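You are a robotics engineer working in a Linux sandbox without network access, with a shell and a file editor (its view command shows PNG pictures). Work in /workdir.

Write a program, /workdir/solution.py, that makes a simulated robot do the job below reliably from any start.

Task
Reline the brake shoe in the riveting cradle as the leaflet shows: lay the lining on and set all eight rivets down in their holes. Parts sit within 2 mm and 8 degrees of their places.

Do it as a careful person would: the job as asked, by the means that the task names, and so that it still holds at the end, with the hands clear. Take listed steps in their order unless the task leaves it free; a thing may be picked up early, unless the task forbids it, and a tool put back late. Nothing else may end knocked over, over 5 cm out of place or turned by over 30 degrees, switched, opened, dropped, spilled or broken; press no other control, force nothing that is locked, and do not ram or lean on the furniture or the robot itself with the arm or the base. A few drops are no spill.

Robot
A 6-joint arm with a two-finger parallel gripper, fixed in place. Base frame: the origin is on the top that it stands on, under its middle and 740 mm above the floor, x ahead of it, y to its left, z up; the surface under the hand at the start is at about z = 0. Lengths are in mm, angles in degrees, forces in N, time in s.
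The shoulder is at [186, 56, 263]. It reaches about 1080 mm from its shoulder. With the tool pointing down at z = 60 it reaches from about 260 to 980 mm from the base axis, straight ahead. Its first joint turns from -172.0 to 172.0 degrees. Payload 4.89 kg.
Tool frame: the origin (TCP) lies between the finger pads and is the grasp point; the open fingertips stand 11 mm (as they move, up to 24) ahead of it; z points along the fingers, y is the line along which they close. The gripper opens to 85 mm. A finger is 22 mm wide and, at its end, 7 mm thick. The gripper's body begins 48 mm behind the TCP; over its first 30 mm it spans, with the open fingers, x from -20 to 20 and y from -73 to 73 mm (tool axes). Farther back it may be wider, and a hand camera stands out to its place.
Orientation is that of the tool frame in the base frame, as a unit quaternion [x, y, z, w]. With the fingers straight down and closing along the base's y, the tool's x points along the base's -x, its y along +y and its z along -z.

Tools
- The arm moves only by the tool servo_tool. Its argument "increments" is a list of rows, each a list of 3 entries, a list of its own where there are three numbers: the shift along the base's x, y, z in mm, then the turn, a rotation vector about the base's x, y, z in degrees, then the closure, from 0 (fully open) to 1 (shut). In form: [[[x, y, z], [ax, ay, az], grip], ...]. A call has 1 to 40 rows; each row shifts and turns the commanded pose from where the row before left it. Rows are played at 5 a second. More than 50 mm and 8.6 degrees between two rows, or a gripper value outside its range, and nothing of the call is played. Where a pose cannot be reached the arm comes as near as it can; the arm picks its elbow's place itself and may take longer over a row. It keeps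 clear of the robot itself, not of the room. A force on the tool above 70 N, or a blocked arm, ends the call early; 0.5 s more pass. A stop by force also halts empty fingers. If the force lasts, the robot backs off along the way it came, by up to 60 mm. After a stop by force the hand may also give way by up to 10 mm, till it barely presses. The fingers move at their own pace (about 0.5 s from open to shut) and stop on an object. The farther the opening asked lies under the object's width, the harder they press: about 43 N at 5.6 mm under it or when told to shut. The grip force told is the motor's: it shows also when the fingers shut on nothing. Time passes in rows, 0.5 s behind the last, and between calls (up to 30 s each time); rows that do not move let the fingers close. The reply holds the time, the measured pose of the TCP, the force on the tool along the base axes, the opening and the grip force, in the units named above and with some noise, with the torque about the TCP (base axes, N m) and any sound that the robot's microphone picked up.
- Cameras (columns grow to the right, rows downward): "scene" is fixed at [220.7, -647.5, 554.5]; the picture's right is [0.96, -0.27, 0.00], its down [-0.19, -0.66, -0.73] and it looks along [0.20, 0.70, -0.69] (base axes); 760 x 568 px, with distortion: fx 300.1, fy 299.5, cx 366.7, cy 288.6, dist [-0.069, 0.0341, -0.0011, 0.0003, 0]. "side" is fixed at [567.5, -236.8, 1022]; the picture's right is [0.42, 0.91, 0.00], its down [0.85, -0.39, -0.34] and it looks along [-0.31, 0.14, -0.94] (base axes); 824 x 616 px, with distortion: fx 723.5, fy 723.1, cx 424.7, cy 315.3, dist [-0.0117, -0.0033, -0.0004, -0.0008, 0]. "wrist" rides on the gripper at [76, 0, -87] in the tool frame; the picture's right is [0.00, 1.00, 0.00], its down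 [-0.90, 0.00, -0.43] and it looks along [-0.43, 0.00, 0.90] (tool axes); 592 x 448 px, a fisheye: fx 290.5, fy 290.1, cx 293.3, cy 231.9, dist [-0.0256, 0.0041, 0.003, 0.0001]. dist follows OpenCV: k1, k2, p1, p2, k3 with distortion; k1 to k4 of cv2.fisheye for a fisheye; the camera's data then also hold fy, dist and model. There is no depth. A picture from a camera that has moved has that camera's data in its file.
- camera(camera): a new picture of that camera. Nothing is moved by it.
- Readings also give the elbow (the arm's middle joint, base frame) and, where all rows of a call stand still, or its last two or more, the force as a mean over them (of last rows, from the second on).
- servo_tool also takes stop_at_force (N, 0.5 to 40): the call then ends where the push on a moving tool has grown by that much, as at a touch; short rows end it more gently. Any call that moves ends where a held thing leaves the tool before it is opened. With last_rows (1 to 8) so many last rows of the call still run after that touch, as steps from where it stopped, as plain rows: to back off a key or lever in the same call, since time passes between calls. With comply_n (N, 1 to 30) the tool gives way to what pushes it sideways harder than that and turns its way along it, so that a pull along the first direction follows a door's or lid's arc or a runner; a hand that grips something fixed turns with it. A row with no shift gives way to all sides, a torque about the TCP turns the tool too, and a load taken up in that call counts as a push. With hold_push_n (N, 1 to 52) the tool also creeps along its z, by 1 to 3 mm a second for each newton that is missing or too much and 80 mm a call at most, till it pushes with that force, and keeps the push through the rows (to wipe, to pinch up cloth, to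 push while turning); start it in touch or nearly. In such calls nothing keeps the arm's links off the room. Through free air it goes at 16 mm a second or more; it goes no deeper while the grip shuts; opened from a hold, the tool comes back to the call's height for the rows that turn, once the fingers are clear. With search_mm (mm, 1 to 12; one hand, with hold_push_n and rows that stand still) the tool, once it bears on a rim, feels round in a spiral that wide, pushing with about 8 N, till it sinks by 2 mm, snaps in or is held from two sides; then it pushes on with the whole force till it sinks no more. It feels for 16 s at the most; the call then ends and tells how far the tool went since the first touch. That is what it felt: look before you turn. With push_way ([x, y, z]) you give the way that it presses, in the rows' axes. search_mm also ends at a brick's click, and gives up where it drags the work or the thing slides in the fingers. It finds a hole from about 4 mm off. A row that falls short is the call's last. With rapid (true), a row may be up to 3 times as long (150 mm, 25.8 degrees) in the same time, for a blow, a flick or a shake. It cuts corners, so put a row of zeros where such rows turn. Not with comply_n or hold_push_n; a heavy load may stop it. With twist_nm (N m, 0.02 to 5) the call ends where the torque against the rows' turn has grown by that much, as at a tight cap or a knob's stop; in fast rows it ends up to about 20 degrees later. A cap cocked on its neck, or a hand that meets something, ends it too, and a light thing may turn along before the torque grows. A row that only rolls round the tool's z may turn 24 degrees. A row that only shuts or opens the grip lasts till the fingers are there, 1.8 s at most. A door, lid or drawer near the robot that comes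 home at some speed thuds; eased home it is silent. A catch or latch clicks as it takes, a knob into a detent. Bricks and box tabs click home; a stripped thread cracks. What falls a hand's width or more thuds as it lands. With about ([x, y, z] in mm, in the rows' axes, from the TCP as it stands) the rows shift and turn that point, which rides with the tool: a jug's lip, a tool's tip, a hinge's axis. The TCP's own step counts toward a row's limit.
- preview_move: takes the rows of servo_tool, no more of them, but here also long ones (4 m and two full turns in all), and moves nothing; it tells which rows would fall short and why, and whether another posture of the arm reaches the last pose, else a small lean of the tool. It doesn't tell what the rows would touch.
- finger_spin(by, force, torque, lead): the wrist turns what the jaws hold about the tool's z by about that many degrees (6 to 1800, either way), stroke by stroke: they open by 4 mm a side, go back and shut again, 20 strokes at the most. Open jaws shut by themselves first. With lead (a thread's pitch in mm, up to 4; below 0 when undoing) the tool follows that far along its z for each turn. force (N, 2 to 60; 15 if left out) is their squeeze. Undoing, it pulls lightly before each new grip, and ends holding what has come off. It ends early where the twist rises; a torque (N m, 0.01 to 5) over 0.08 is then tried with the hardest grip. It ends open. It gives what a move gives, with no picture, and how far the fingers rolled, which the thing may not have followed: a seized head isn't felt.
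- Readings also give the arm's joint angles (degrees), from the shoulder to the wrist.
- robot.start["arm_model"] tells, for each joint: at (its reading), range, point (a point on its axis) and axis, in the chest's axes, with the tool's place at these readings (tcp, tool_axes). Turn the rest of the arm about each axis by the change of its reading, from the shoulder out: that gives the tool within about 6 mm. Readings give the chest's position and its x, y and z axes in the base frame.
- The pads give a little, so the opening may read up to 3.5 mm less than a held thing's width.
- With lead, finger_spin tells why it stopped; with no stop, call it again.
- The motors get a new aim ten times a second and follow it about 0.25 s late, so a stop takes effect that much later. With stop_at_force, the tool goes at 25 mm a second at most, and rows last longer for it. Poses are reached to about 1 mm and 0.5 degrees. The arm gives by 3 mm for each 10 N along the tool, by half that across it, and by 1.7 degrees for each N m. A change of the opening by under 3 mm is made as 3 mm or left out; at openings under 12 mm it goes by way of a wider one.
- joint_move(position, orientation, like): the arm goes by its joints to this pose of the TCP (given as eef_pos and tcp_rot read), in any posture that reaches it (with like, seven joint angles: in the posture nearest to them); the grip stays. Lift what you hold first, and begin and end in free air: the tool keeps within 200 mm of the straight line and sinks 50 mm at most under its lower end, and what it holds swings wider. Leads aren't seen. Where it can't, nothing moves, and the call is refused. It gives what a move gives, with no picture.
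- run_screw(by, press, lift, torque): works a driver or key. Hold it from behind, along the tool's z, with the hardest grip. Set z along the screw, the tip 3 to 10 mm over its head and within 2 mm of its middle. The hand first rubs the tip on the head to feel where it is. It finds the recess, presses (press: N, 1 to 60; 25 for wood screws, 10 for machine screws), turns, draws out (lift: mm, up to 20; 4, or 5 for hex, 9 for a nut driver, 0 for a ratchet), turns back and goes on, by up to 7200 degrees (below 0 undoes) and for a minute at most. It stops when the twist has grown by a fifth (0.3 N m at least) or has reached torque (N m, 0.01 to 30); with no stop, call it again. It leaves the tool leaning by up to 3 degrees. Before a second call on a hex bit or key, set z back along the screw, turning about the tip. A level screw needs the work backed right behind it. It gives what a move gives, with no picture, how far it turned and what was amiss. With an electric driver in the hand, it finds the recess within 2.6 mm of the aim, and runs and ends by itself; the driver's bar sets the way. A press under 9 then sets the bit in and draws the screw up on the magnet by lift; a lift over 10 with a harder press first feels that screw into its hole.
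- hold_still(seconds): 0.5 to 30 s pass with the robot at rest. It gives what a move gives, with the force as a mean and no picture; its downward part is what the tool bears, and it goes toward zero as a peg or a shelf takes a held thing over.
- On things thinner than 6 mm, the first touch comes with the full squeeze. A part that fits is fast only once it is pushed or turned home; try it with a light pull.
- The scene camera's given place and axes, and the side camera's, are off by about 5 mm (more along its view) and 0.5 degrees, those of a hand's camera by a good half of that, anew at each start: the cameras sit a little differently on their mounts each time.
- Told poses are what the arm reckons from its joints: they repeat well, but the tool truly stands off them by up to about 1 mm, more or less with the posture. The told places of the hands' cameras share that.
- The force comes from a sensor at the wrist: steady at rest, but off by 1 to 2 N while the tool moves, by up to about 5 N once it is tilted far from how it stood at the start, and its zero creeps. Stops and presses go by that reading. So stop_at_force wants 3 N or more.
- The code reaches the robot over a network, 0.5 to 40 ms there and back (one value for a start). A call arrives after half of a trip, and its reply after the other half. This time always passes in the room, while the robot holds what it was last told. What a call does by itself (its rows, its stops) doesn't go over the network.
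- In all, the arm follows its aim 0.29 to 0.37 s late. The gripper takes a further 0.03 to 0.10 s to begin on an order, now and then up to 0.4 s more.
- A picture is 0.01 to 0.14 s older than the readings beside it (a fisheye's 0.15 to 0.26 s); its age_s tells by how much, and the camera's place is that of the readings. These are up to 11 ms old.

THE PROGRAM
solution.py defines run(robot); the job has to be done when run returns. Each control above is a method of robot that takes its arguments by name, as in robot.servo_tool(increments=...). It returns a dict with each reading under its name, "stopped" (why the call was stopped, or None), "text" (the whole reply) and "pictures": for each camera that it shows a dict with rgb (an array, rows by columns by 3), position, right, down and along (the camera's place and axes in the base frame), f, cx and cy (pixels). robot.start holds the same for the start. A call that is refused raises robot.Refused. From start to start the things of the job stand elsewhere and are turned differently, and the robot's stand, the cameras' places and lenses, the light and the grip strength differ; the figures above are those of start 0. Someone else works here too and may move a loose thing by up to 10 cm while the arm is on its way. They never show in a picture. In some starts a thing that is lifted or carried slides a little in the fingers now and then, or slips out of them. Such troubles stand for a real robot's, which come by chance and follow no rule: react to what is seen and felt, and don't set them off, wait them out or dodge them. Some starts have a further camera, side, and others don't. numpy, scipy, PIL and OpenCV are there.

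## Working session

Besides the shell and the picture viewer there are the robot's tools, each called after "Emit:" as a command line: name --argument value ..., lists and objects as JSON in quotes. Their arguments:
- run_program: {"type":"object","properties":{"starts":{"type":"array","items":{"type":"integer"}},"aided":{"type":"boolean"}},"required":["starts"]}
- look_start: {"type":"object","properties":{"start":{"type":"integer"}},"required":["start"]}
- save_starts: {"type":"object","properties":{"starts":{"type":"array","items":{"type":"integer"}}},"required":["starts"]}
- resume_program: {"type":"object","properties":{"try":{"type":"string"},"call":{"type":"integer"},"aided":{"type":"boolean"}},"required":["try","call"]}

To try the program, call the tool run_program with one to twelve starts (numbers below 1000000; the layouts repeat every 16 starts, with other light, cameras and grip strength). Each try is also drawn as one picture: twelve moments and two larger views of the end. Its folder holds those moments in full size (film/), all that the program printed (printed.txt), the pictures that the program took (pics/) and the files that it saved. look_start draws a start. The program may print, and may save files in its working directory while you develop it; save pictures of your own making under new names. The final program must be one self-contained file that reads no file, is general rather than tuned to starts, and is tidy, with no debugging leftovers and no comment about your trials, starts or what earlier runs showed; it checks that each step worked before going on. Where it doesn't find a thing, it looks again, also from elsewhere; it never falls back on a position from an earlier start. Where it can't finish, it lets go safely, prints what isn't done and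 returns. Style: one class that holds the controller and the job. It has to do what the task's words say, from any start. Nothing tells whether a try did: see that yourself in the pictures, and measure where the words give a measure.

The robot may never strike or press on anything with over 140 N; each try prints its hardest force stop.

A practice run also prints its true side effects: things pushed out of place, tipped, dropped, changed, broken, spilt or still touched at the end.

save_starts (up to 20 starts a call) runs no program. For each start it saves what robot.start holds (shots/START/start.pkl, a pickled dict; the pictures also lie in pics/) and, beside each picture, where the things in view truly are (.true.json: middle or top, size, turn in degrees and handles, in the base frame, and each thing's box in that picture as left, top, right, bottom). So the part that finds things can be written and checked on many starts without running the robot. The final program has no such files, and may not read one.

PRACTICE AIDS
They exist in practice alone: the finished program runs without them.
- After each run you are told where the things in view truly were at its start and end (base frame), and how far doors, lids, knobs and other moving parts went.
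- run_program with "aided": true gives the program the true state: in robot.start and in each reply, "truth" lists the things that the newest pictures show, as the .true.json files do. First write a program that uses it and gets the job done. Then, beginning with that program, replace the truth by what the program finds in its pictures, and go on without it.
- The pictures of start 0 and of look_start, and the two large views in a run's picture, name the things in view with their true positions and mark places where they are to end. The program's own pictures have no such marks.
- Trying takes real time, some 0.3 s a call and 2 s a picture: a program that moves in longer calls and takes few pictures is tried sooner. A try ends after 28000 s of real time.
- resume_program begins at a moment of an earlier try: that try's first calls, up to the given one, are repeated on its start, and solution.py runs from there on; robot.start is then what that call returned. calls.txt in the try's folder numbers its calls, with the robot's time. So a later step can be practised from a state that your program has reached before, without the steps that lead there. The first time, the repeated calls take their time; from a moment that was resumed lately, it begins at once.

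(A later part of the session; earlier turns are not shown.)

```bash
cd /workdir && cat parts/a_head.py parts/b_view.py parts/c_fit.py
```

```text
"""Reline a brake shoe: lay the lining on the shoe, then set the four inner and four outer rivets.

Lengths are in mm, angles in degrees, forces in N. A pose is a 4 x 4 matrix in the base frame.
The frames of the cradle and the lining have x along the arch and their origin at its crown;
a rivet's frame has its origin on top of the head and z pointing away from the shank.
"""
from contextlib import suppress
from copy import copy
from dataclasses import dataclass
from functools import cache, partial
from itertools import cycle, pairwise, product

import cv2
import numpy as np
from scipy import ndimage
from scipy.spatial.transform import Rotation

# The parts.
SHOE_RADIUS, SHOE_CROWN, SHOE_HALF_WIDTH, SHOE_BORE = 165.0, 98.0, 29.0, 4.3
LINING_RADIUS, LINING_THICK, LINING_HALF_WIDTH, LINING_HALF_ARC = 176.0, 11.0, 28.0, 32.3
LINING_RISE, COUNTERBORE = 40.0, 8.4
HOLES = [(angle, side) for angle in (-9.0, 9.0, -27.1, 27.1) for side in (-15.8, 15.8)]
HEAD_RADIUS, HEAD_THICK, SHANK_RADIUS, RIVET_LENGTH = 8.0, 3.0, 4.0, 21.0
LYING_TILT, LYING_HEIGHT, SEAT_DEPTH = 77.5, 8.4, 4.4
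BOARD_TOP, RIVET_BOARD_HALF, LINING_BOARD_HALF = 12.0, (100.0, 100.0), (110.0, 100.0)
BUSH_RADIUS, BUSH_TOP = 13.0, 20.0
BUSHES = [(x, y) for x in (-69, -23, 23, 69) for y in (-41, 5)]
CRADLE_BASE = (125.0, 55.0, 15.0)
CHEEK, END_STOP = ((72.0, 108.0), (29.0, 39.0), 85.5), ((94.5, 108.0), 81.0)
LEAFLET_HALF, LEAFLET_LEAN = (210.0, 153.0), 30.0

# The robot.
FULL_OPENING, PAD_HALF_WIDTH = 85.0, 11.0
SHOULDER = np.array([60.0, 0.0, 263.0])
UPPER_ARM, FOREARM, ARM_OFFSET, WRIST_LINK, HAND_LENGTH = 425.0, 392.0, 134.0, 100.0, 242.0
JOINT_LOW = np.array([-165.0, -90.0, 10.0, -60.0, -157.0, -170.0])
JOINT_HIGH = np.array([165.0, 105.0, 157.5, 225.0, 157.0, 170.0])
WRIST_FLIP = np.array([[-8.0, 128.0, 120.0, 90.0], [8.0, 120.0, -52.0, -90.0]])
POST = np.array([-88.0, -170.0])
WRIST_RADIUS, UNKNOWN_HEIGHT = 72.0, 280.0
UP = np.array([0.0, 0.0, 1.0])

# The pictures.
LENS_RADIUS, EDGE_SLOPE = 305.0, 6.0
CLEAR_RIVET, FAIR_RIVET, DUBIOUS_RIVET, LEAST_RIVET = 0.75, 0.6, 0.45, 0.33
SEARCH_PLACES = [(60, 0), (-60, 0), *product((240, 400, 80, -80, -240, -400), (-105, 75))]
BEST_SIGHT = np.array([-0.2, 0.0, 0.98])

# The handling.
LINING_OPENING, PICK_OPENING, RELEASE_OPENING, SET_DEPTH = 74.0, 25.0, 22.0, 16.0
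CARRY_HEIGHT = 36.0
LINING_WIDTHS, RIVET_WIDTHS = (52.0, 59.0), (2.0, 24.0)
LINING_PLAY = (4.0, 4.0, 3.0, 2.5, 2.0, 2.0)
PECKS = 1.7 * np.array([(0, 0), (1, 0), (-1, 0), (0, 1), (0, -1),
                        (1, 1), (-1, -1), (1, -1), (-1, 1)])


class Trouble(Exception):
    """A step could not be done."""


# ---------------------------------------------------------------- geometry

def shift(x=0.0, y=0.0, z=0.0):
    pose = np.eye(4)
    pose[:3, 3] = x, y, z
    return pose


def turn(x=0.0, y=0.0, z=0.0):
    """The pose that turns by this rotation vector."""
    pose = np.eye(4)
    pose[:3, :3] = cv2.Rodrigues(np.radians([x, y, z]))[0]
    return pose


def nudge(six):
    return shift(*six[:3]) @ turn(*six[3:6])


def inverse(pose):
    return np.linalg.inv(pose)


def carry(pose, points):
    """Points of a frame (or of several frames) in the frame's parent."""
    points = np.asarray(points, float)
    if pose.ndim == 2:
        return points @ pose[:3, :3].T + pose[:3, 3]
    return points @ pose[:, :3, :3].swapaxes(1, 2) + pose[:, None, :3, 3]


def unit(vectors):
    return vectors / (np.linalg.norm(vectors, axis=-1, keepdims=True) + 1e-12)


def heading(vector):
    return float(np.degrees(np.arctan2(vector[1], vector[0])))


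def wrap(angle, period=360.0):
    return (angle + period / 2) % period - period / 2


def difference(start, end):
    """The shift and the rotation vector, in the parent's axes, from one pose to another."""
    spin = Rotation.from_matrix(end[:3, :3] @ start[:3, :3].T).as_rotvec(degrees=True)
    return end[:3, 3] - start[:3, 3], spin


def between(start, end, step=10.0, step_angle=4.0):
    """Poses on the straight way from start to end, without start."""
    move, spin = difference(start, end)
    count = int(max(1, np.ceil(np.linalg.norm(move) / step),
                    np.ceil(np.linalg.norm(spin) / step_angle)))
    part = np.arange(1, count + 1)[:, None] / count
    poses = np.tile(start, (count, 1, 1))
    poses[:, :3, :3] = Rotation.from_rotvec(part * spin, degrees=True).as_matrix() @ start[:3, :3]
    poses[:, :3, 3] += part * move
    return poses


def hand_pose(point, yaw, lean=0.0):
    """Fingers down; the camera stands out towards -x at yaw 0, and a lean raises it."""
    return shift(*point) @ turn(z=yaw) @ turn(y=180.0 + lean)


def on_arch(radius, angle, side=0.0):
    """The frame on an arch's surface at this angle from its crown, z pointing outward."""
    return shift(z=-radius) @ turn(y=angle) @ shift(y=side, z=radius)


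def solid(pose, half, rounding=0.0):
    """An obstacle: a box, its upright edges pushed out and rounded by so much."""
    return inverse(pose), np.array(half, float), rounding


def solid_distance(points, obstacle):
    to_local, half, rounding = obstacle
    over = np.abs(carry(to_local, points)) - half
    flat = (np.hypot(np.maximum(over[..., 0], 0), np.maximum(over[..., 1], 0))
            + np.minimum(over[..., :2].max(-1), 0) - rounding)
    return (np.hypot(np.maximum(flat, 0), np.maximum(over[..., 2], 0))
            + np.minimum(np.maximum(flat, over[..., 2]), 0))


# ---------------------------------------------------------------- the arm's build

def fingertip(opening):
    """How far the fingertips stand ahead of the TCP."""
    return float(np.sqrt(57.5 ** 2 - (opening / 2 - 5.6) ** 2) - 33.0)


def hand_spheres(opening):
    """Fingers, links, body and camera as spheres (x, y, z, radius) in the tool frame."""
    gap, tip = opening / 2, fingertip(opening)
    half = [(x, y, z, 0) for x in (-11, 0, 11) for y in (gap, gap + 7.5) for z in (tip, tip - 10)]
    half += [(x, gap + 13, tip - back, 1) for x in (-9, 9) for back in (13, 25, 37)]
    links = ((gap + 8, tip - 45), (gap + 26, tip - 51), (gap / 2 + 42, tip / 2 - 60),
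             (58, -68), (50, -85))
    half += [(x, y, z, 10) for x in (-10, 10) for y, z in links]
    half += [(-46, 12, z, 11) for z in (-89, -112)]
    middle = [(0, 0, -70, 24), (52, 0, -105, 14), (83, 0, -100, 32), (0, 0, -242, 55)]
    middle += [(0, 0, z, 43) for z in (-95, -125, -160, -200)]
    return np.array(half + [(x, -y, z, r) for x, y, z, r in half] + middle, float)


def arm_axes(first_joint):
    """The direction in which the arm reaches out, and its shoulder's axis."""
    cos, sin = np.cos(first_joint), np.sin(first_joint)
    return np.stack([cos, sin, 0 * cos], -1), np.stack([-sin, cos, 0 * cos], -1)


def joints_of(poses, flipped):
    """Joint angles for these tool poses; a flipped wrist lets the hand come nearer the robot."""
    side = -1 if flipped else 1
    along = poses[:, :3, 2]
    wrist = poses[:, :3, 3] - HAND_LENGTH * along - SHOULDER
    reach = np.maximum(np.hypot(wrist[:, 0], wrist[:, 1]), ARM_OFFSET)
    first = np.arctan2(wrist[:, 1], wrist[:, 0]) - np.arcsin(ARM_OFFSET / reach)
    outward, axis = arm_axes(first)
    link = side * unit(np.cross(along, axis))
    end = wrist - WRIST_LINK * link
    out, height = (end * outward).sum(1), end[:, 2]
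    elbow = np.arccos(np.clip((out ** 2 + height ** 2 - UPPER_ARM ** 2 - FOREARM ** 2)
                              / (2 * UPPER_ARM * FOREARM), -1, 1))
    second = np.arctan2(out, height) - np.arctan2(FOREARM * np.sin(elbow),
                                                  UPPER_ARM + FOREARM * np.cos(elbow))
    fourth = second + elbow + np.arctan2(link[:, 2], (link * outward).sum(1))
    fourth = (fourth + np.pi / 2) % (2 * np.pi) - np.pi / 2
    fifth = side * np.arccos(np.clip((along * axis).sum(1), -1, 1))
    sixth = np.arctan2((poses[:, :3, 1] * link).sum(1), -(poses[:, :3, 0] * link).sum(1))
    return np.degrees(np.stack([first, second, elbow, fourth, fifth, sixth], 1))


def arm_of(joints):
    """Tool poses, and the places of the elbow and wrist housings, for these joint angles."""
    first, second, elbow, fourth, fifth, sixth = np.radians(joints).T[..., None]
    outward, axis = arm_axes(first[:, 0])
    knee = SHOULDER + UPPER_ARM * (np.sin(second) * outward + np.cos(second) * UP)
    end = knee + FOREARM * (np.sin(second + elbow) * outward + np.cos(second + elbow) * UP)
    pitch = fourth - second - elbow
    link = np.cos(pitch) * outward + np.sin(pitch) * UP
    along = np.cos(fifth) * axis + np.sin(fifth) * np.cross(axis, link)
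    across = np.cross(link, along)
    poses = np.tile(np.eye(4), (len(joints), 1, 1))
    poses[:, :3, 0] = np.sin(sixth) * across - np.cos(sixth) * link
    poses[:, :3, 1] = np.cos(sixth) * across + np.sin(sixth) * link
    poses[:, :3, 2] = along
    poses[:, :3, 3] = end + ARM_OFFSET * axis + WRIST_LINK * link + HAND_LENGTH * along
    elbows = np.stack([knee + offset * axis for offset in (0, 70, 140)], 1)
    wrists = np.stack([end + offset * axis for offset in (0, 67, 134)], 1)
    return poses, elbows, wrists, axis


def body_room(joints, spheres):
    """For each posture, the room (in mm, roughly) left to the joints' ends and the robot's body."""
    poses, elbows, _, axis = arm_of(joints)
    points = carry(poses, spheres[:, :3])
    offset = points - SHOULDER
    along = (offset * axis[:, None]).sum(-1)
    radial = np.linalg.norm(offset - along[..., None] * axis[:, None], axis=-1)
    housing = np.hypot(np.maximum(along - 205, 0), np.maximum(radial - 62, 0)) - 27
    column = np.hypot(offset[..., 0], offset[..., 1]) - 88
    plate = solid_distance(points, solid(shift(10, -40, 85), (140, 170, 15))) - 5
    bulk = np.where(spheres[:, 3] > 20, spheres[:, 3] - 12, spheres[:, 3])
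    hand = np.minimum(np.minimum(housing, column) - bulk, plate - spheres[:, 3]).min(1)
    post = np.linalg.norm(elbows[..., :2] - POST, axis=-1).min(1) - 110
    ends = 5 * np.minimum(joints - JOINT_LOW, JOINT_HIGH - joints).min(1)
    return np.minimum(np.minimum(hand, post), ends)


def sweep(start, end, fineness=1):
    """Postures on the joints' straight way from start to end, none too far for a row."""
    steps = [difference(*pair) for pair in pairwise(arm_of(np.linspace(start, end, 11))[0])]
    need = max(max(np.linalg.norm(move) / 38, np.linalg.norm(spin) / 7.2) for move, spin in steps)
    return np.linspace(start, end, int(10 * need * fineness) + 2)[1:]


def perches(joints):
    """A posture itself, and postures above it through which the arm can leave or approach it."""
    pose, flipped = arm_of(joints[None])[0][0], joints[4] < 0
    way = unit(pose[:2, 3] - SHOULDER[:2])
    raised = [shift(*out * way, up) @ pose for up, out in ((45, 0), (90, 0), (90, 30))]
    upright = [hand_pose((*(SHOULDER[:2] + reach * way), height), 0.0) for height, reach in (
        (110, 330), (170, 300), (210, 330), (260, 330), (200, 380), (330, 350), (380, 420))]
    postures = joints_of(np.array(raised + upright), flipped)
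    postures[len(raised):, 5] = joints[5]
    reared = [joints - (0, angle, 0, 0, 0, 0) for angle in (10, 20)]
    return [tuple(posture) for posture in (joints, *postures, *reared)]


# ---------------------------------------------------------------- pictures

def camera_pose(picture):
    """Where the camera is said to be: x to the right, y down and z along its view."""
    pose = shift(*picture["position"])
    axes = np.array([picture["right"], picture["down"], picture["along"]], float).T
    pose[:3, :3] = Rotation.from_matrix(axes).as_matrix()
    return pose


class View:
    """A picture of the hand's fisheye camera, with the hand's pose and the camera's mount."""

    def __init__(self, picture, hand, mount, opening):
        self.hand, self.mount, self.opening = hand, mount, opening
        self.focal = np.array([picture["f"], picture["fy"]])
        self.centre = np.array([picture["cx"], picture["cy"]])
        self.bend = np.r_[picture["dist"][3::-1], 1.0]
        rgb = picture["rgb"].astype(np.float32)
        self.colour = cv2.GaussianBlur(np.sqrt(255 * rgb), (0, 0), 0.7)
        dx, dy = np.gradient(self.colour, axis=(1, 0))
        self.tensor = np.stack([(a * b).sum(2) for a, b in ((dx, dx), (dx, dy), (dy, dy))], 2)
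        red, green, blue = np.log(cv2.GaussianBlur(rgb, (0, 0), 0.9) + 6).transpose(2, 0, 1)
        self.layers = {"blue": blue, "green": green, "red": red - green, "yellow": green - blue,
                       "paper": 3 * blue - 2 * red, "wood": red - blue + green / 2,
                       "brass": self.brass(red, green, blue)}
        bright = (green > 5.35) | (green - blue > 0.7)
        self.layers["shine"] = np.maximum(self.layers["brass"], bright)
        self.lens = self.lens_mask(rgb.shape[:2])
        self.remount(mount)

    def remount(self, mount):
        self.mount = mount
        self.free = self.lens * (1 - self.hand_mask(self.lens.shape))

    @property
    def camera(self):
        return self.hand @ self.mount

    def project(self, points):
        local = carry(inverse(self.camera), points)
        radius = np.hypot(local[..., 0], local[..., 1]) + 1e-9
        angle = np.minimum(np.arctan2(radius, local[..., 2]), 1.5)
        bent = angle * np.polyval(self.bend, angle ** 2)
        return local[..., :2] * (bent / radius)[..., None] * self.focal + self.centre

    def brass(self, red, green, blue):
        """From 0 to 1 on spots that are yellower than the wood around and not brown, or glare."""
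        def ground(layer):
            return cv2.medianBlur(np.clip(layer * 200, 0, 255).astype(np.uint8), size) / 200
        size = 2 * int(3 * HEAD_RADIUS * self.focal[0] / max(self.camera[2, 3] - 20, 130)) + 1
        yellow = green - blue
        gold = (yellow - np.maximum(ground(yellow), 0.22) - 0.04) / 0.2
        gold = np.minimum(gold, (0.6 * yellow - 0.04 - (red - green)) / 0.08)
        glare = np.minimum((blue - 4.4 - ground(blue - 4.4)) / 0.25, (0.28 - yellow) / 0.1)
        glare = 0.7 * np.minimum(glare, 1) * (green > 5.35) * (ground(yellow) > 0.12)
        brass = np.clip(np.maximum(gold, glare), 0, 1).astype(np.float32)
        return cv2.morphologyEx(brass, cv2.MORPH_CLOSE, np.ones((3, 3)))

    def dark_spots(self):
        """High on spots that are darker than their surroundings and as large as a counterbore."""
        disc = cv2.getStructuringElement(cv2.MORPH_ELLIPSE, (31, 31))
        spots = np.tanh(cv2.morphologyEx(self.layers["green"], cv2.MORPH_BLACKHAT, disc) / 0.3)
        near, far = (cv2.GaussianBlur(spots, (0, 0), blur) for blur in (4, 10))
        return (near - far) * self.free

    def lens_mask(self, shape):
        rows, columns = np.indices(shape)
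        mask = np.hypot(columns - self.centre[0], rows - self.centre[1]) < LENS_RADIUS
        mask[:3], mask[-3:], mask[:, :3], mask[:, -3:] = False, False, False, False
        return mask.astype(np.float32)

    def hand_mask(self, shape):
        mask = np.zeros(shape, np.float32)
        gap, tip = self.opening / 2, fingertip(self.opening)
        for side in (-1, 1):
            pad = [(x, gap + y, tip - z) for x in (-11, 11) for y in (-0.5, 8) for z in (0, 39)]
            back = [(x, gap + y, tip - z) for x in (-9, 9) for y in (0, 14) for z in (12, 39)]
            links = [(x, y, z) for x in (-20, 20) for y, z in (
                (gap, tip - 39), (gap + 30, tip - 42), (gap / 2 + 54, tip / 2 - 58), (8, -55))]
            body = [(x, y, z) for x in (-20, 24) for y in (0, 70) for z in (-48, -75)]
            for part in (pad, back, links, body):
                pixels = self.project(carry(self.hand, np.array(part) * (1, side, 1)))
                cv2.fillConvexPoly(mask, cv2.convexHull(pixels.round().astype(np.int32)), 1)
        return cv2.dilate(mask, np.ones((5, 5)))

    @staticmethod
    def sample(image, pixels):
        """The image's values at pixels given in any shape; zero outside it."""
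        count, depth = pixels.size // 2, image.shape[2:]
        table = np.zeros((count // 256 + 1, 256, 2), np.float32)
        table.reshape(-1)[:pixels.size] = pixels.ravel()
        values = cv2.remap(image, table, None, cv2.INTER_LINEAR)
        return values.reshape(-1, *depth)[:count].reshape(pixels.shape[:-1] + depth)

    def sees(self, points):
        return self.sample(self.free, self.project(points)) > 0.5


# ---------------------------------------------------------------- outlines and their fitting
# An outline is a function of the eye's place that gives the visible edges' points and directions.

def curve(points, facing):
    """Edge elements (point, direction, normal of the face that they bound) along a polyline."""
    points = np.asarray(points, float)
    middles, ways = (points[1:] + points[:-1]) / 2, unit(points[1:] - points[:-1])
    return np.stack([middles, ways, np.broadcast_to(facing, middles.shape)], 1)


def segment(start, end, facing=UP, step=4.0):
    count = int(max(2, np.linalg.norm(np.subtract(end, start)) / step))
    return curve(np.linspace(start, end, count + 1), facing)


def ring(radius, height=0.0, count=24):
    angles = np.linspace(0, 2 * np.pi, count + 1)
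    return np.stack([radius * np.cos(angles), radius * np.sin(angles), 0 * angles + height], 1)


def mirrored(curves):
    """The curves and their mirror images in x and in y."""
    elements = np.concatenate(curves)
    return [elements * (x, y, 1) for x in (-1, 1) for y in (-1, 1)]


def rigid_outline(curves, slant=0.3):
    points, ways, facing = np.concatenate(curves).swapaxes(0, 1)

    def outline(eye):
        shown = (unit(eye - points) * facing).sum(1) > slant
        return points[shown], ways[shown]
    return outline


def edge_pixels(view, outline, poses):
    """For poses that lie close together: the edges' pixels and their normals there."""
    points, ways = outline(carry(inverse(poses[0]), view.camera[:3, 3]))
    pixels = view.project(carry(poses, points))
    along = unit(view.project(carry(poses, points + 0.2 * ways)) - pixels)
    return pixels, along[..., ::-1] * (1, -1)


def edge_strength(view, pixels, normals):
    """How clearly the picture has an edge of this direction there, from 0 to 1."""
    xx, xy, yy = np.moveaxis(view.sample(view.tensor, pixels), -1, 0)
    across = xx * normals[..., 0] ** 2 + yy * normals[..., 1] ** 2 + 2 * xy * normals.prod(-1)
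    excess = np.sqrt(np.abs(across)) - np.sqrt(np.abs(xx + yy - across))
    return np.tanh(np.maximum(excess, 0) / EDGE_SLOPE)


def nearest_edges(view, pixels, normals, reach):
    """The way to the best edge along each normal, and that edge's slope."""
    steps = np.arange(-reach - 1, reach + 1.1, 0.5)
    profile = view.sample(view.colour, pixels[:, None] + normals[:, None] * steps[:, None])
    slope = np.linalg.norm(profile[:, 2:] - profile[:, :-2], axis=2)
    before, here, after, steps = slope[:, :-2], slope[:, 1:-1], slope[:, 2:], steps[2:-2]
    peaks = here * ((here >= before) & (here > after))
    best = np.arange(len(pixels)), (np.sqrt(peaks) * np.exp(-(steps / reach) ** 2)).argmax(1)
    fine = (before - after)[best] / np.minimum((before - 2 * here + after)[best], -1e-6)
    return steps[best[1]] + 0.25 * np.clip(fine, -1, 1), peaks[best]


def evidence(sights, poses):
    """For poses that lie close together: how much of their outlines the views show as edges."""
    total = np.zeros(len(poses))
    for view, outline in sights:
        pixels, normals = edge_pixels(view, outline, poses)
        total += (edge_strength(view, pixels, normals) * view.sample(view.free, pixels)).sum(1)
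    return total


def best_nudge(sights, pose, spans, step):
    """The pose whose outlines match best, on a grid of shifts along and turns about its axes."""
    axes = [step * np.array(sorted(range(-int(span / step), int(span / step) + 1), key=abs))
            for span in spans]
    turns = [turn(*spin) for spin in product(*axes[3:])]
    poses = np.array([pose @ shift(*move) @ spin for move in product(*axes[:3]) for spin in turns])
    return poses[evidence(sights, poses).argmax()]


def fit(sights, pose, spread, reaches=(4, 3, 2, 1.5, 1.5)):
    """Move a model till its outlines lie on the edges of the views; sights pairs the two.

    spread tells how far the pose may be off along and about its own axes. Gives the pose and
    the share of the visible outline that lies on an edge.
    """
    spread = np.array(spread, float)
    change, support = np.zeros(6), 0.0
    for reach in reaches if sights else ():
        poses = np.array([pose @ nudge(spread * change + 0.01 * step)
                          for step in np.vstack([np.zeros(6), np.eye(6)])])
        slopes, offsets, strengths = [], [], []
        for view, outline in sights:
            pixels, normals = edge_pixels(view, outline, poses)
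            shown = view.sample(view.free, pixels[0]) > 0.5
            pixels, normals = pixels[:, shown], normals[0, shown]
            slopes.append(((pixels[1:] - pixels[0]) * normals).sum(2).T * spread / 0.01)
            offset, strength = nearest_edges(view, pixels[0], normals, reach)
            offsets.append(offset)
            strengths.append(np.tanh(strength / EDGE_SLOPE))
        slopes, offsets, strengths = map(np.concatenate, (slopes, offsets, strengths))
        if len(offsets) < 8:
            return pose, 0.0
        step = np.zeros(6)
        for _ in range(6):
            weights = strengths / (1 + ((slopes @ step - offsets) / (reach / 3)) ** 2)
            weighted = slopes.T * weights
            step = np.linalg.solve(weighted @ slopes + np.eye(6), weighted @ offsets - change)
        change += step
        support = float(np.mean(strengths * (np.abs(slopes @ step - offsets) < 0.8)))
    return pose @ nudge(spread * change), support


def top_down(views, layer, grid, height):
    """A layer of the views as seen from above on a level plane; NaN where none sees it."""
    points = np.dstack([grid, np.full(grid.shape[:2], height)])
    total, weights = np.zeros((2, *grid.shape[:2]))
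    for view in views:
        pixels = view.project(points)
        steepness = unit(view.camera[:3, 3] - points)[..., 2]
        weight = (view.sample(view.free, pixels) > 0.99) * steepness ** 6
        total += weight * view.sample(view.layers[layer], pixels)
        weights += weight
    return total / np.where(weights > 0.01, weights, np.nan)


def border(curves, gap):
    """Pairs of places to the left and to the right of curves that lie flat."""
    points, ways, _ = np.concatenate(curves).swapaxes(0, 1)
    left = gap * np.cross(UP, ways)
    return np.stack([points + left, points - left], 1)[..., :2]


def rectangle(half_length, half_width, height=0.0, step=4.0):
    corners = [(x * half_length, y * half_width, height)
               for x, y in ((1, 1), (-1, 1), (-1, -1), (1, -1), (1, 1))]
    return [segment(start, end, UP, step) for start, end in zip(corners, corners[1:])]


def locate(views, pattern, centre, reach, period=180, taken=(), cell=4.0):
    """Search the bench for a pattern; gives its level pose and how well it matches, up to 1.

    Each part of a pattern is (layer, height, pairs of places, by how much the first is higher).
    Places near the taken poses are passed over.
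    """
    margin = int(max(np.linalg.norm(part[2], axis=-1).max() for part in pattern) / cell) + 2
    inner = int(reach / cell)
    steps = cell * np.arange(-inner - margin, inner + margin + 1)
    grid = np.dstack(np.meshgrid(steps, steps, indexing="ij")) + centre[:2]
    maps = [(top_down(views, layer, grid, height) / contrast).astype(np.float32)
            for layer, height, _, contrast in pattern]
    size, best = 2 * inner + 1, (np.eye(4), -1.0)
    places = grid[margin:-margin, margin:-margin]
    vacant = np.prod([np.linalg.norm(places - pose[:2, 3], axis=2) > 150 for pose in taken], 0)
    for yaw in range(0, period, 3):
        scores = []
        for image, (_, _, pairs, _) in zip(maps, pattern):
            cells = (pairs @ turn(z=yaw)[:2, :2].T / cell).round().astype(int) + margin
            total = np.zeros((size, size), np.float32)
            for (a, b), (c, d) in cells:
                contrast = image[a:a + size, b:b + size] - image[c:c + size, d:d + size]
                total += cv2.patchNaNs(np.clip(contrast, -1, 1), 0)
            scores.append(total / len(cells))
        score = np.mean(scores, 0) * vacant
        row, column = np.unravel_index(score.argmax(), score.shape)
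        if score[row, column] > best[1]:
            best = shift(*places[row, column]) @ turn(z=yaw), score[row, column]
    return best
```

```bash
cd /workdir && cat parts/d_models.py parts/e_rivets.py parts/f_grips.py
```

```text
# ---------------------------------------------------------------- what the things look like

def arch_curves(radius, bore, half_width, half_arc):
    """The rims of the eight holes and the two long edges of an arch."""
    curves = []
    for angle, side in HOLES:
        rim, place = ring(bore), on_arch(radius, angle, side)
        rim[:, 2] = -rim[:, 0] ** 2 / (2 * radius)
        curves.append(curve(carry(place, rim), place[:3, 2]))
    for side in (-half_width, half_width):
        places = np.array([on_arch(radius, angle, side)
                           for angle in np.linspace(-half_arc, half_arc, 33)])
        curves.append(curve(places[:, :3, 3], places[1:, :3, 2]))
    return curves


def lining_outline():
    curves = arch_curves(LINING_RADIUS, COUNTERBORE, LINING_HALF_WIDTH, LINING_HALF_ARC)
    for angle in (-LINING_HALF_ARC, LINING_HALF_ARC):
        ends = [on_arch(LINING_RADIUS, angle, side * LINING_HALF_WIDTH) for side in (-1, 1)]
        curves.append(segment(ends[0][:3, 3], ends[1][:3, 3], ends[0][:3, 2]))
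    return rigid_outline(curves, 0.45)


def cradle_outline():
    """The tops of the cradle's guides, and the bare shoe."""
    (start, end), (inner, outer), top = CHEEK
    cheek, stop = top - SHOE_CROWN, END_STOP[1] - SHOE_CROWN
    curves = mirrored([segment((start, outer, cheek), (end, outer, cheek), step=2),
                       segment((end, 0, stop), (end, inner, stop), step=2)])
    return rigid_outline(curves + arch_curves(SHOE_RADIUS, SHOE_BORE, SHOE_HALF_WIDTH, 24), 0.45)


def pad_outline(opening):
    """The finger pads in the tool frame: their grey flanks and the far edges of their faces."""
    flank = [(11, 1.6, -2.7), (11, 6.9, -2.7), (11, 6.9, -37), (11, 1.6, -37), (11, 1.6, -2.7)]
    edges = [*zip(flank, flank[1:]), ((-10.3, 0, -5), (-10.3, 0, -33)), ((-7, 0, 0), (7, 0, 0))]
    tip = np.array([0, opening / 2, fingertip(opening)])
    curves = [segment(tip + start, tip + end, step=1.5) for start, end in edges]
    return rigid_outline(curves + [elements * (1, -1, 1) for elements in curves], -2)


def rivet_outline(eye):
    """A rivet's silhouette; its rounded edges make it look a little slimmer than it is."""
    pieces = []
    for radius, height, outward in ((7.7, -0.5, 1), (7.6, -2.2, -1), (3.7, -20.2, -1)):
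        elements = curve(ring(radius, height, int(4 * radius)), UP)
        wall_seen = elements[:, 0, :2] @ eye[:2] > radius ** 2
        pieces.append(elements[wall_seen != (outward * (eye[2] - height) > 0)])
    across = 3.7 * unit(np.cross(UP, eye))
    pieces += [segment(way - 3 * UP, way - 20 * UP, step=1.5) for way in (across, -across)]
    head, shank = np.concatenate(pieces[:2]), np.concatenate(pieces[2:])
    sight = unit(eye - shank[:, 0])
    for height in (0, -HEAD_THICK):
        passing = shank[:, 0] + sight * ((height - shank[:, 0, 2]) / (sight[:, 2] + 1e-9))[:, None]
        clear = np.hypot(passing[:, 0], passing[:, 1]) > HEAD_RADIUS
        shank, sight = shank[clear], sight[clear]
    return tuple(np.concatenate([head, shank]).swapaxes(0, 1)[:2])


def cradle_pattern():
    """A grey shoe between green guides, on a green base that stands on wood."""
    guides = [[(x * 75, y), (x * 102, y)] for x in (-1, 1) for y in (-20, -7, 7, 20)]
    guides += [[(x * along, y * 15), (x * along, y * 34)]
               for x in (-1, 1) for y in (-1, 1) for along in (78, 88)]
    base = border(rectangle(*CRADLE_BASE[:2], step=25), 7)[:, ::-1]
    return [("red", 84, np.array(guides, float), 0.15), ("red", CRADLE_BASE[2], base, 0.25)]


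def lining_pattern():
    """A grey strip on wood."""
    return [("wood", 42, border(rectangle(92, LINING_HALF_WIDTH, step=16), 10)[:, ::-1], 0.2)]


def board_pattern(half, bushes=()):
    """A pale board on the darker bench, with its brown bushes."""
    pattern = [("blue", BOARD_TOP, border(rectangle(*half, step=20), 6), 0.25)]
    if bushes:
        pairs = [[(x + 19 * a, y + 19 * b), (x + 6 * a, y + 6 * b)]
                 for x, y in bushes for a, b in ((1, 1), (-1, -1))]
        pattern.append(("blue", BUSH_TOP, np.array(pairs, float), 0.15))
    return pattern


def leaflet_pattern():
    """The white sheet's foot on the bench; the leaflet leans back towards +y."""
    half = LEAFLET_HALF[0]
    foot = [segment(start, end, step=step) for start, end, step in (
        ((-half, 24, 0), (-half, 4, 0), 4), ((-half, 0, 0), (half, 0, 0), 20),
        ((half, 4, 0), (half, 24, 0), 4))]
    return [("paper", 8, border(foot, 7), 0.8)]


def lining_guesses(views, cradle, cell=5.0, margin=18):
    """The poses, level or leaning, at which the lining's holes fall best on dark spots."""
    frame = cradle @ shift(z=-SHOE_CROWN)
    steps = [np.arange(low - margin * cell, high + margin * cell, cell)
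             for low, high in ((-430, 430), (-200, 160), (30, 135))]
    grid = carry(frame, np.stack(np.meshgrid(*steps, indexing="ij"), -1))
    dark = sum(view.sample(view.dark_spots(), view.project(grid)) for view in views)
    places = grid[margin:-margin, margin:-margin, margin:-margin]
    holes = [carry(on_arch(LINING_RADIUS, *hole), (0, 0, -3)) for hole in HOLES]
    (x, y, z), found = places.shape[:3], []
    for yaw, pitch, roll in product(range(-90, 90, 5), range(-54, 55, 6), (0, -20, 20)):
        pose = turn(z=yaw) @ turn(y=pitch) @ turn(x=roll)
        cells = (carry(pose, holes) / cell).round().astype(int) + margin
        total = sum(dark[a:a + x, b:b + y, c:c + z] for a, b, c in cells)
        pose = frame @ pose
        pose[:3, 3] = places[np.unravel_index(total.argmax(), total.shape)]
        found.append((total.max(), pose))
    return [pose for _, pose in sorted(found, key=lambda result: -result[0])[:30]]


def loose_lining(views, cradle):
    """The pose of the lining, wherever it rests face up, and the support for it."""
    sights = [(view, lining_outline()) for view in views]

    def best_of(guesses):
        fits = [fit(sights, guess, (4, 4, 4, 8, 4, 4), (7, 6, 5, 4, 3, 2, 1.5))
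                for guess in guesses]
        return max(fits, key=lambda result: result[1] * evidence(sights, result[0][None])[0])

    level = locate(views, lining_pattern(), cradle[:3, 3], 480)[0]
    level = level @ shift(z=LINING_RISE + BOARD_TOP / 2)
    near = [(view, lining_outline()) for view in best_views(views, level[:3, 3], 2) or views]
    level = best_nudge(near, level, (10, 8, 12, 0, 0, 2), 2.0)
    lining, support = fit(near, level, (3, 3, 3, 2, 3, 3))
    if support > 0.6:
        return lining, support
    lining = best_of(lining_guesses(views, cradle))[0]
    return best_of([lining @ on_arch(LINING_RADIUS, rows * 2 * HOLES[2][0]) for rows in (0, 1, -1)])


def arch_solids(crown, radius):
    """An arch as a row of boxes, one of them flat on each pair of holes."""
    return [solid(crown @ on_arch(radius, angle) @ shift(z=-20), (15, SHOE_HALF_WIDTH, 20))
            for angle in np.linspace(HOLES[4][0], HOLES[6][0], 7)]


def upright_solid(pose, x_range, y_range, top, rounding=0.0):
    """A box that stands on the bench, placed in the level frame of a pose."""
    low, high = np.array([x_range, y_range, (0, top)], float).T
    floor = shift(*pose[:2, 3]) @ turn(z=heading(pose[:3, 0]))
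    return solid(floor @ shift(*(low + high) / 2), np.abs(high - low) / 2, rounding)


def cradle_solids(cradle):
    length, width, top = CRADLE_BASE
    solids = [upright_solid(cradle, (-length, length), (-width, width), top),
              upright_solid(cradle, (-95, 95), (-SHOE_HALF_WIDTH, SHOE_HALF_WIDTH), 65)]
    for end in (-1, 1):
        solids.append(upright_solid(cradle, np.multiply(end, END_STOP[0]), (-30, 30), END_STOP[1]))
        solids += [upright_solid(cradle, np.multiply(end, CHEEK[0]), np.multiply(side, CHEEK[1]),
                                 CHEEK[2]) for side in (-1, 1)]
    return solids + arch_solids(cradle, SHOE_RADIUS)


def board_solids(board, half, bushes=()):
    return ([upright_solid(board, (-half[0], half[0]), (-half[1], half[1]), BOARD_TOP)]
            + [upright_solid(board, (x, x), (y, y), BUSH_TOP, BUSH_RADIUS) for x, y in bushes])


def leaflet_solids(leaflet):
    """The leaning sheet with a margin that grows upward, and the unseen room behind it."""
    width, length = LEAFLET_HALF
    sheet = leaflet @ turn(x=2.5 - LEAFLET_LEAN) @ shift(y=60, z=length)
    return [solid(sheet, (width, 60, length), 3),
            upright_solid(leaflet, (-900, 900), (220, 600), 1500)]


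def rivet_solids(pose):
    return [solid(pose @ shift(z=-HEAD_THICK / 2), (0, 0, HEAD_THICK / 2), HEAD_RADIUS),
            solid(pose @ shift(z=-RIVET_LENGTH / 2), (0, 0, RIVET_LENGTH / 2), SHANK_RADIUS)]


@dataclass(eq=False)
class Rivet:
    """A loose rivet: its pose, how clearly it was seen, and how often the hand missed it."""
    pose: np.ndarray
    score: float
    sure: bool = False
    misses: int = 0


def grid_of(pose, reach, cell):
    """The pose shifted over a level grid, the unshifted one first."""
    steps = sorted(np.arange(-reach, reach + cell / 2, cell), key=abs)
    poses = np.tile(pose, (len(steps) ** 2, 1, 1))
    poses[:, :2, 3] += list(product(steps, steps))
    return poses


def rivet_match(views, poses, layer="brass"):
    """How well the views show a rivet's silhouette with brass inside it, for each pose.

    The layer "shine" also takes anything white for brass; it serves where a rivet is expected.
    """
    inside = np.vstack([ring(4.5, -1, 6)[1:], [(0, 0, -1), (0, 0, -8), (0, 0, -13)]])
    edges, brass = [], []
    for view in views:
        pixels, normals = edge_pixels(view, rivet_outline, poses)
        strength = edge_strength(view, pixels, normals) * view.sample(view.free, pixels)
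        edges.append(strength.mean(1))
        brass.append(view.sample(view.layers[layer], view.project(carry(poses, inside))).mean(1))
    return np.mean(edges, 0) * np.sqrt((np.mean(brass, 0) + np.max(brass, 0)) / 2)


def best_views(views, point, count=4):
    """The views that see a point most steeply and closely."""
    def remoteness(view):
        way = view.camera[:3, 3] - point
        return np.linalg.norm(way) / unit(way)[2] ** 2
    around = point + ring(10, count=4)
    return sorted((view for view in views if view.sees(around).all()), key=remoteness)[:count]


def rivet_near(views, point, grounds, reach=7.5):
    """The rivet that rests near a point at one of these heights, and how well it matches."""
    views = best_views(views, point)
    if not views:
        return None, 0.0
    standing, upside_down = shift(z=RIVET_LENGTH), turn(x=180)
    lying = [turn(z=yaw) @ shift(8, 0, LYING_HEIGHT) @ turn(y=LYING_TILT)
             for yaw in range(0, 360, 20)]
    results = []
    for rests in ([standing], [upside_down], lying):
        best, best_score = None, -1.0
        for rest, ground in product(rests, grounds):
            poses = grid_of(shift(*point[:2], ground) @ rest, reach, 1.5)
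            scores = rivet_match(views, poses)
            if scores.max() > best_score:
                best, best_score = poses[scores.argmax()], scores.max()
        best = settle_rivet(views, best)
        results.append((best, rivet_match(views, best[None])[0]))
        if results[-1][1] > CLEAR_RIVET:
            break
    return max(results, key=lambda result: result[1])


def fit_rivet(views, pose, axes, spread):
    """Fit a rivet that may be off by the spread along and about the axes of another frame."""
    frame = axes.copy()
    frame[:3, 3] = carry(pose, (0, 0, -HEAD_THICK / 2))
    rest = inverse(frame) @ pose

    def outline(eye):
        points, ways = rivet_outline(carry(inverse(rest), eye))
        return carry(rest, points), ways @ rest[:3, :3].T
    return fit([(view, outline) for view in views], frame, spread, (3, 2, 1.5))[0] @ rest


def settle_rivet(views, pose):
    """Fit a rivet that rests on something level."""
    return fit_rivet(views, pose, np.eye(4), (2, 2, 0, 0, 0, 0 if abs(pose[2, 2]) > 0.9 else 8))


def rivet_anyhow(views, point):
    """The rivet whose bulk is at a point, whichever way it leans, and how well it matches."""
    moves, found = np.array(list(product((0, -2, 2, -4, 4), repeat=3))), []
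    for slant in range(0, 181, 20):
        for yaw in np.linspace(0, 360, 1 + int(17 * np.sin(np.radians(slant))), endpoint=False):
            poses = np.tile(turn(z=yaw) @ turn(y=slant) @ shift(z=5), (len(moves), 1, 1))
            poses[:, :3, 3] += point + moves
            scores = rivet_match(views, poses)
            found.append((scores.max(), poses[scores.argmax()]))
    poses = [fit_rivet(views, pose, pose, (2, 2, 2, 10, 10, 0))
             for _, pose in sorted(found, key=lambda result: -result[0])[:6]]
    return max(((pose, rivet_match(views, pose[None])[0]) for pose in poses),
               key=lambda result: result[1])


def brass_spots(views, centre, reach, cell=2.0):
    """Places on the bench where the views show a spot of brass."""
    steps = np.arange(-reach, reach, cell)
    grid = np.dstack(np.meshgrid(steps, steps, indexing="ij")) + centre[:2]
    spots = np.zeros(grid.shape[:2])
    for height in (LYING_HEIGHT, RIVET_LENGTH, BOARD_TOP + RIVET_LENGTH):
        brass = np.nan_to_num(top_down(views, "brass", grid, height))
        spot = ndimage.gaussian_filter(brass, 3 / cell) - ndimage.gaussian_filter(brass, 10 / cell)
        np.maximum(spots, spot, out=spots)
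    peaks = (spots > 0.17) & (spots == ndimage.maximum_filter(spots, int(14 / cell)))
    return [np.r_[place, BOARD_TOP] for place in grid[peaks]]


def brass_bulks(views, centre, reach, cell=2.5):
    """Points in the room at which at least two of the views show brass."""
    steps = np.arange(-reach, reach, cell)
    grid = np.stack(np.meshgrid(centre[0] + steps, centre[1] + steps, np.arange(0, 135, cell)), -1)
    brass = []
    for view in views:
        pixels = view.project(grid)
        brass.append(view.sample(view.layers["brass"], pixels) * view.sample(view.free, pixels))
    brass = np.sort(brass, 0)
    bulk = ndimage.gaussian_filter((brass[-2] + brass[-3:].min(0)) / 2, 3 / cell)
    peaks = (bulk > 0.3) & (bulk == ndimage.maximum_filter(bulk, int(14 / cell)))
    return grid[peaks][np.argsort(-bulk[peaks])]


def without_rivet(views, pose):
    """Copies of the views in which the brass of this rivet is wiped out."""
    views = [copy(view) for view in views]
    for view in views:
        view.layers = {"brass": view.layers["brass"].copy()}
        hull = cv2.convexHull(edge_pixels(view, rivet_outline, pose[None])[0][0].astype(np.int32))
        cv2.fillConvexPoly(view.layers["brass"], hull, 0)
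        cv2.polylines(view.layers["brass"], [hull], True, 0, 3)
    return views


def sift_rivets(views, found):
    """The true ones of these (pose, score), the clearest first; no brass serves two of them."""
    rivets = []
    for pose, _ in sorted(found, key=lambda result: -result[1]):
        seeing = [] if pose is None else best_views(views, pose[:3, 3])
        score = rivet_match(seeing, pose[None])[0] if seeing else 0.0
        if score > LEAST_RIVET:
            rivets.append(Rivet(pose, score))
            views = without_rivet(views, pose)
    return rivets


def held_rivet(view, expected):
    """The pose in the tool frame of a rivet between the pads, and how well it matches.

    A view can't tell a slide along its line of sight, so only slides across that are tried.
    """
    head = carry(expected, (0, 0, -HEAD_THICK / 2))
    across = unit(np.cross((0, 1, 0), head - view.mount[:3, 3]) + (1, 0, 0))
    slides = sorted(np.arange(-10, 10.1, 0.5), key=abs)
    best, best_score = None, -1.0
    for tilt, roll in product((0, -6, 6, -12, 12, -20, 20, -30, 30), (0, -5, 5, -10, 10)):
        rest = shift(*head) @ turn(roll, tilt) @ shift(*-head) @ expected
        poses = view.hand @ np.array([shift(*slide * across) @ rest for slide in slides])
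        unlikeliness = np.abs(slides) / 100 + np.hypot(tilt, roll) / 300
        scores = rivet_match([view], poses, "shine") - unlikeliness
        if scores.max() > best_score:
            best, best_score = poses[scores.argmax()], scores.max()
    axes = view.hand @ turn(y=-np.degrees(np.arcsin(across[2])))
    best = fit_rivet([view], best, axes, (1, 0.3, 0, 2, 3, 2))
    return inverse(view.hand) @ best, rivet_match([view], best[None], "shine")[0]


def hole_shows(view, hole):
    """What a slanting view shows in a hole: "seated", "empty" or "other"; None if it can't tell.

    A seated head lies below the lining's face, so that the hole's far wall shows beyond it.
    """
    eye = carry(inverse(hole), view.camera[:3, 3])
    slant = np.hypot(*eye[:2]) / max(eye[2], 1)
    if not 0.33 < slant < 1.2 or np.linalg.norm(eye) > 280:
        return None
    sunk, far = np.array([SEAT_DEPTH * slant, 0, 0]), slice(8, 17)
    zones = (ring(3.5, 0, 8) + sunk / 2, ring(HEAD_RADIUS - 2)[far] + sunk,
             ring(HEAD_RADIUS + 0.1)[far] + sunk / 2, ring(COUNTERBORE + 2.3))
    pixels = [view.project(carry(hole @ turn(z=heading(eye)), zone)) for zone in zones]
    shown = [view.sample(view.free, zone) > 0.5 for zone in pixels]
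    if np.mean(np.concatenate(shown[:3])) < 0.85 or shown[3].mean() < 0.5:
        return None
    colour = np.dstack([view.layers["yellow"], view.layers["green"]])
    middle, edge, wall, around = (view.sample(colour, zone[ok]) for zone, ok in zip(
        pixels, (shown[0], shown[1] & shown[2], shown[1] & shown[2], shown[3])))
    plain = np.median(around, 0)
    glare = np.clip(plain[1] + 0.1, 5.4, 5.52)
    head = np.mean((middle[:, 0] > plain[0] + 0.3) | (middle[:, 1] > glare))
    sunken = np.mean((wall < edge - 0.17).any(1))
    beside = np.mean(around[:, 0] > plain[0] + 0.3)
    hole_shows.last = slant, head, sunken, beside
    if beside > 0.1:
        return "other"
    return "seated" if head > 0.85 and sunken > 0.5 else "empty" if head < 0.6 else "other"


# ---------------------------------------------------------------- ways to hold the parts

@dataclass
class Held:
    """A part in the hand: its pose in the tool frame, its width, and the tries left with it."""
    pose: np.ndarray
    width: float
    tries: int = 2

    def is_rivet(self):
        return self.width < LINING_HALF_WIDTH

    def spheres(self):
        if self.is_rivet():
            return np.c_[carry(self.pose, [(0, 0, -17), (0, 0, -2)]), (6, 8)]
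        return np.array([[*carry(self.pose @ on_arch(LINING_RADIUS, angle, side), (0, 0, -6)), 10]
                         for angle in range(-30, 31, 6) for side in (-20, 20)])


def rivet_hold(tilt):
    """A rivet in the tool frame, held by its head and tilted so much about the closing line.

    The head sits near the pads' leading edge or corner, so that most of the shank sticks out.
    """
    slope = max(abs(np.tan(np.radians(tilt))), 1e-3)
    from_tip, from_edge = min(3.3 + slope / 2, 4.3), min(3.3 + 0.5 / slope, PAD_HALF_WIDTH)
    across = -np.sign(tilt) * (PAD_HALF_WIDTH - from_edge)
    return (shift(across, 0, fingertip(2 * HEAD_RADIUS) - from_tip) @ turn(y=180.0 - tilt)
            @ shift(z=HEAD_THICK / 2))


def rivet_holds(tilt):
    """The ways to take a rivet that leans so much by its head, as its poses in the tool frame."""
    if tilt < 25:
        return [rivet_hold(angle) for angle in (0, 10, -10, 20, -20, 30)]
    holds = [rivet_hold(tilt + lean) for lean in (-30, -20, -10, -4, 0, 6)]
    return holds + [turn(z=180) @ hold for hold in holds]


def pinches(rivet):
    """All ways in which the pads meet a rivet from opposite sides: poses, openings and costs.

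    Lengthwise, a pad has to reach past the middle of the shank's end, or it rides up the shank.
    """
    def contact(points, among, side):
        reach = np.where(among, side * points[..., 1], -99)
        touching = reach > reach.max(1, keepdims=True) - 0.6
        return (points * touching[..., None]).sum(1) / touching.sum(1, keepdims=True), touching

    shank = [ring(SHANK_RADIUS, -depth, 12) for depth in range(6, 22, 3)]
    skin = np.vstack([ring(HEAD_RADIUS, -depth) for depth in (0, HEAD_THICK)] + shank)
    leans = [np.eye(4)] + [turn(*spin) for lean in (12, 24, 36, 48)
                           for spin in ring(lean, 0, 12)[1:]]
    turns = np.array([turn(z=heading(rivet[:3, 2])) @ lean @ hand_pose((0, 0, 0), yaw)
                      for lean in leans for yaw in range(0, 360, 15)])
    grasps, openings, costs = [], [], []
    for along, across, depth in product((-1.5, -10, -16), (0, -4, 4, -7, 7), (3.3, 4.5, 6)):
        tips = shift(*carry(rivet, (0, 0, along))) @ turns @ shift(across, 0, depth)
        points = carry(inverse(tips), carry(rivet, skin))
        margin = np.minimum(PAD_HALF_WIDTH - np.abs(points[..., 0]), -points[..., 2])
        (left, on_left), (right, on_right) = (contact(points, margin > 0, side) for side in (1, -1))
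        high, low = (contact(points, margin > -1.5, side)[0][:, 1] for side in (1, -1))
        cover = np.minimum((margin * on_left).max(1), (margin * on_right).max(1))
        skew = np.degrees(np.arccos(np.clip(unit(left - right)[:, 1], -1, 1)))
        tips[:, :3, 3] += tips[:, :3, 1] * (high + low)[:, None] / 2
        rides_up = (high - low > 18) & (margin[:, -len(shank[-1]):].mean(1) < 0.5)
        good = (cover > 1) & (skew < 35) & ~rides_up
        grasps.append(tips[good] @ shift(z=-fingertip(2 * HEAD_RADIUS)))
        openings.append(3 * np.ceil(np.maximum(high - low + 5, 14)[good] / 3))
        costs.append((skew / 4 + 5 * np.maximum(3 - cover, 0))[good])
    return map(np.concatenate, (grasps, openings, costs))


def lining_hold(tilt, angle, spin):
    """The lining in the tool frame, held across its arch with the fingertips clear of the shoe."""
    reach = LINING_THICK - 2 - PAD_HALF_WIDTH * abs(np.sin(np.radians(tilt)))
    return (shift(z=fingertip(2 * LINING_HALF_WIDTH)) @ turn(y=180.0 - tilt) @ shift(z=reach)
            @ inverse(on_arch(LINING_RADIUS, angle)) @ turn(z=spin))


def lean_of(poses):
    """How far the tool is from pointing straight down."""
    return np.degrees(np.arccos(np.clip(-poses[..., 2, 2], -1, 1)))
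```

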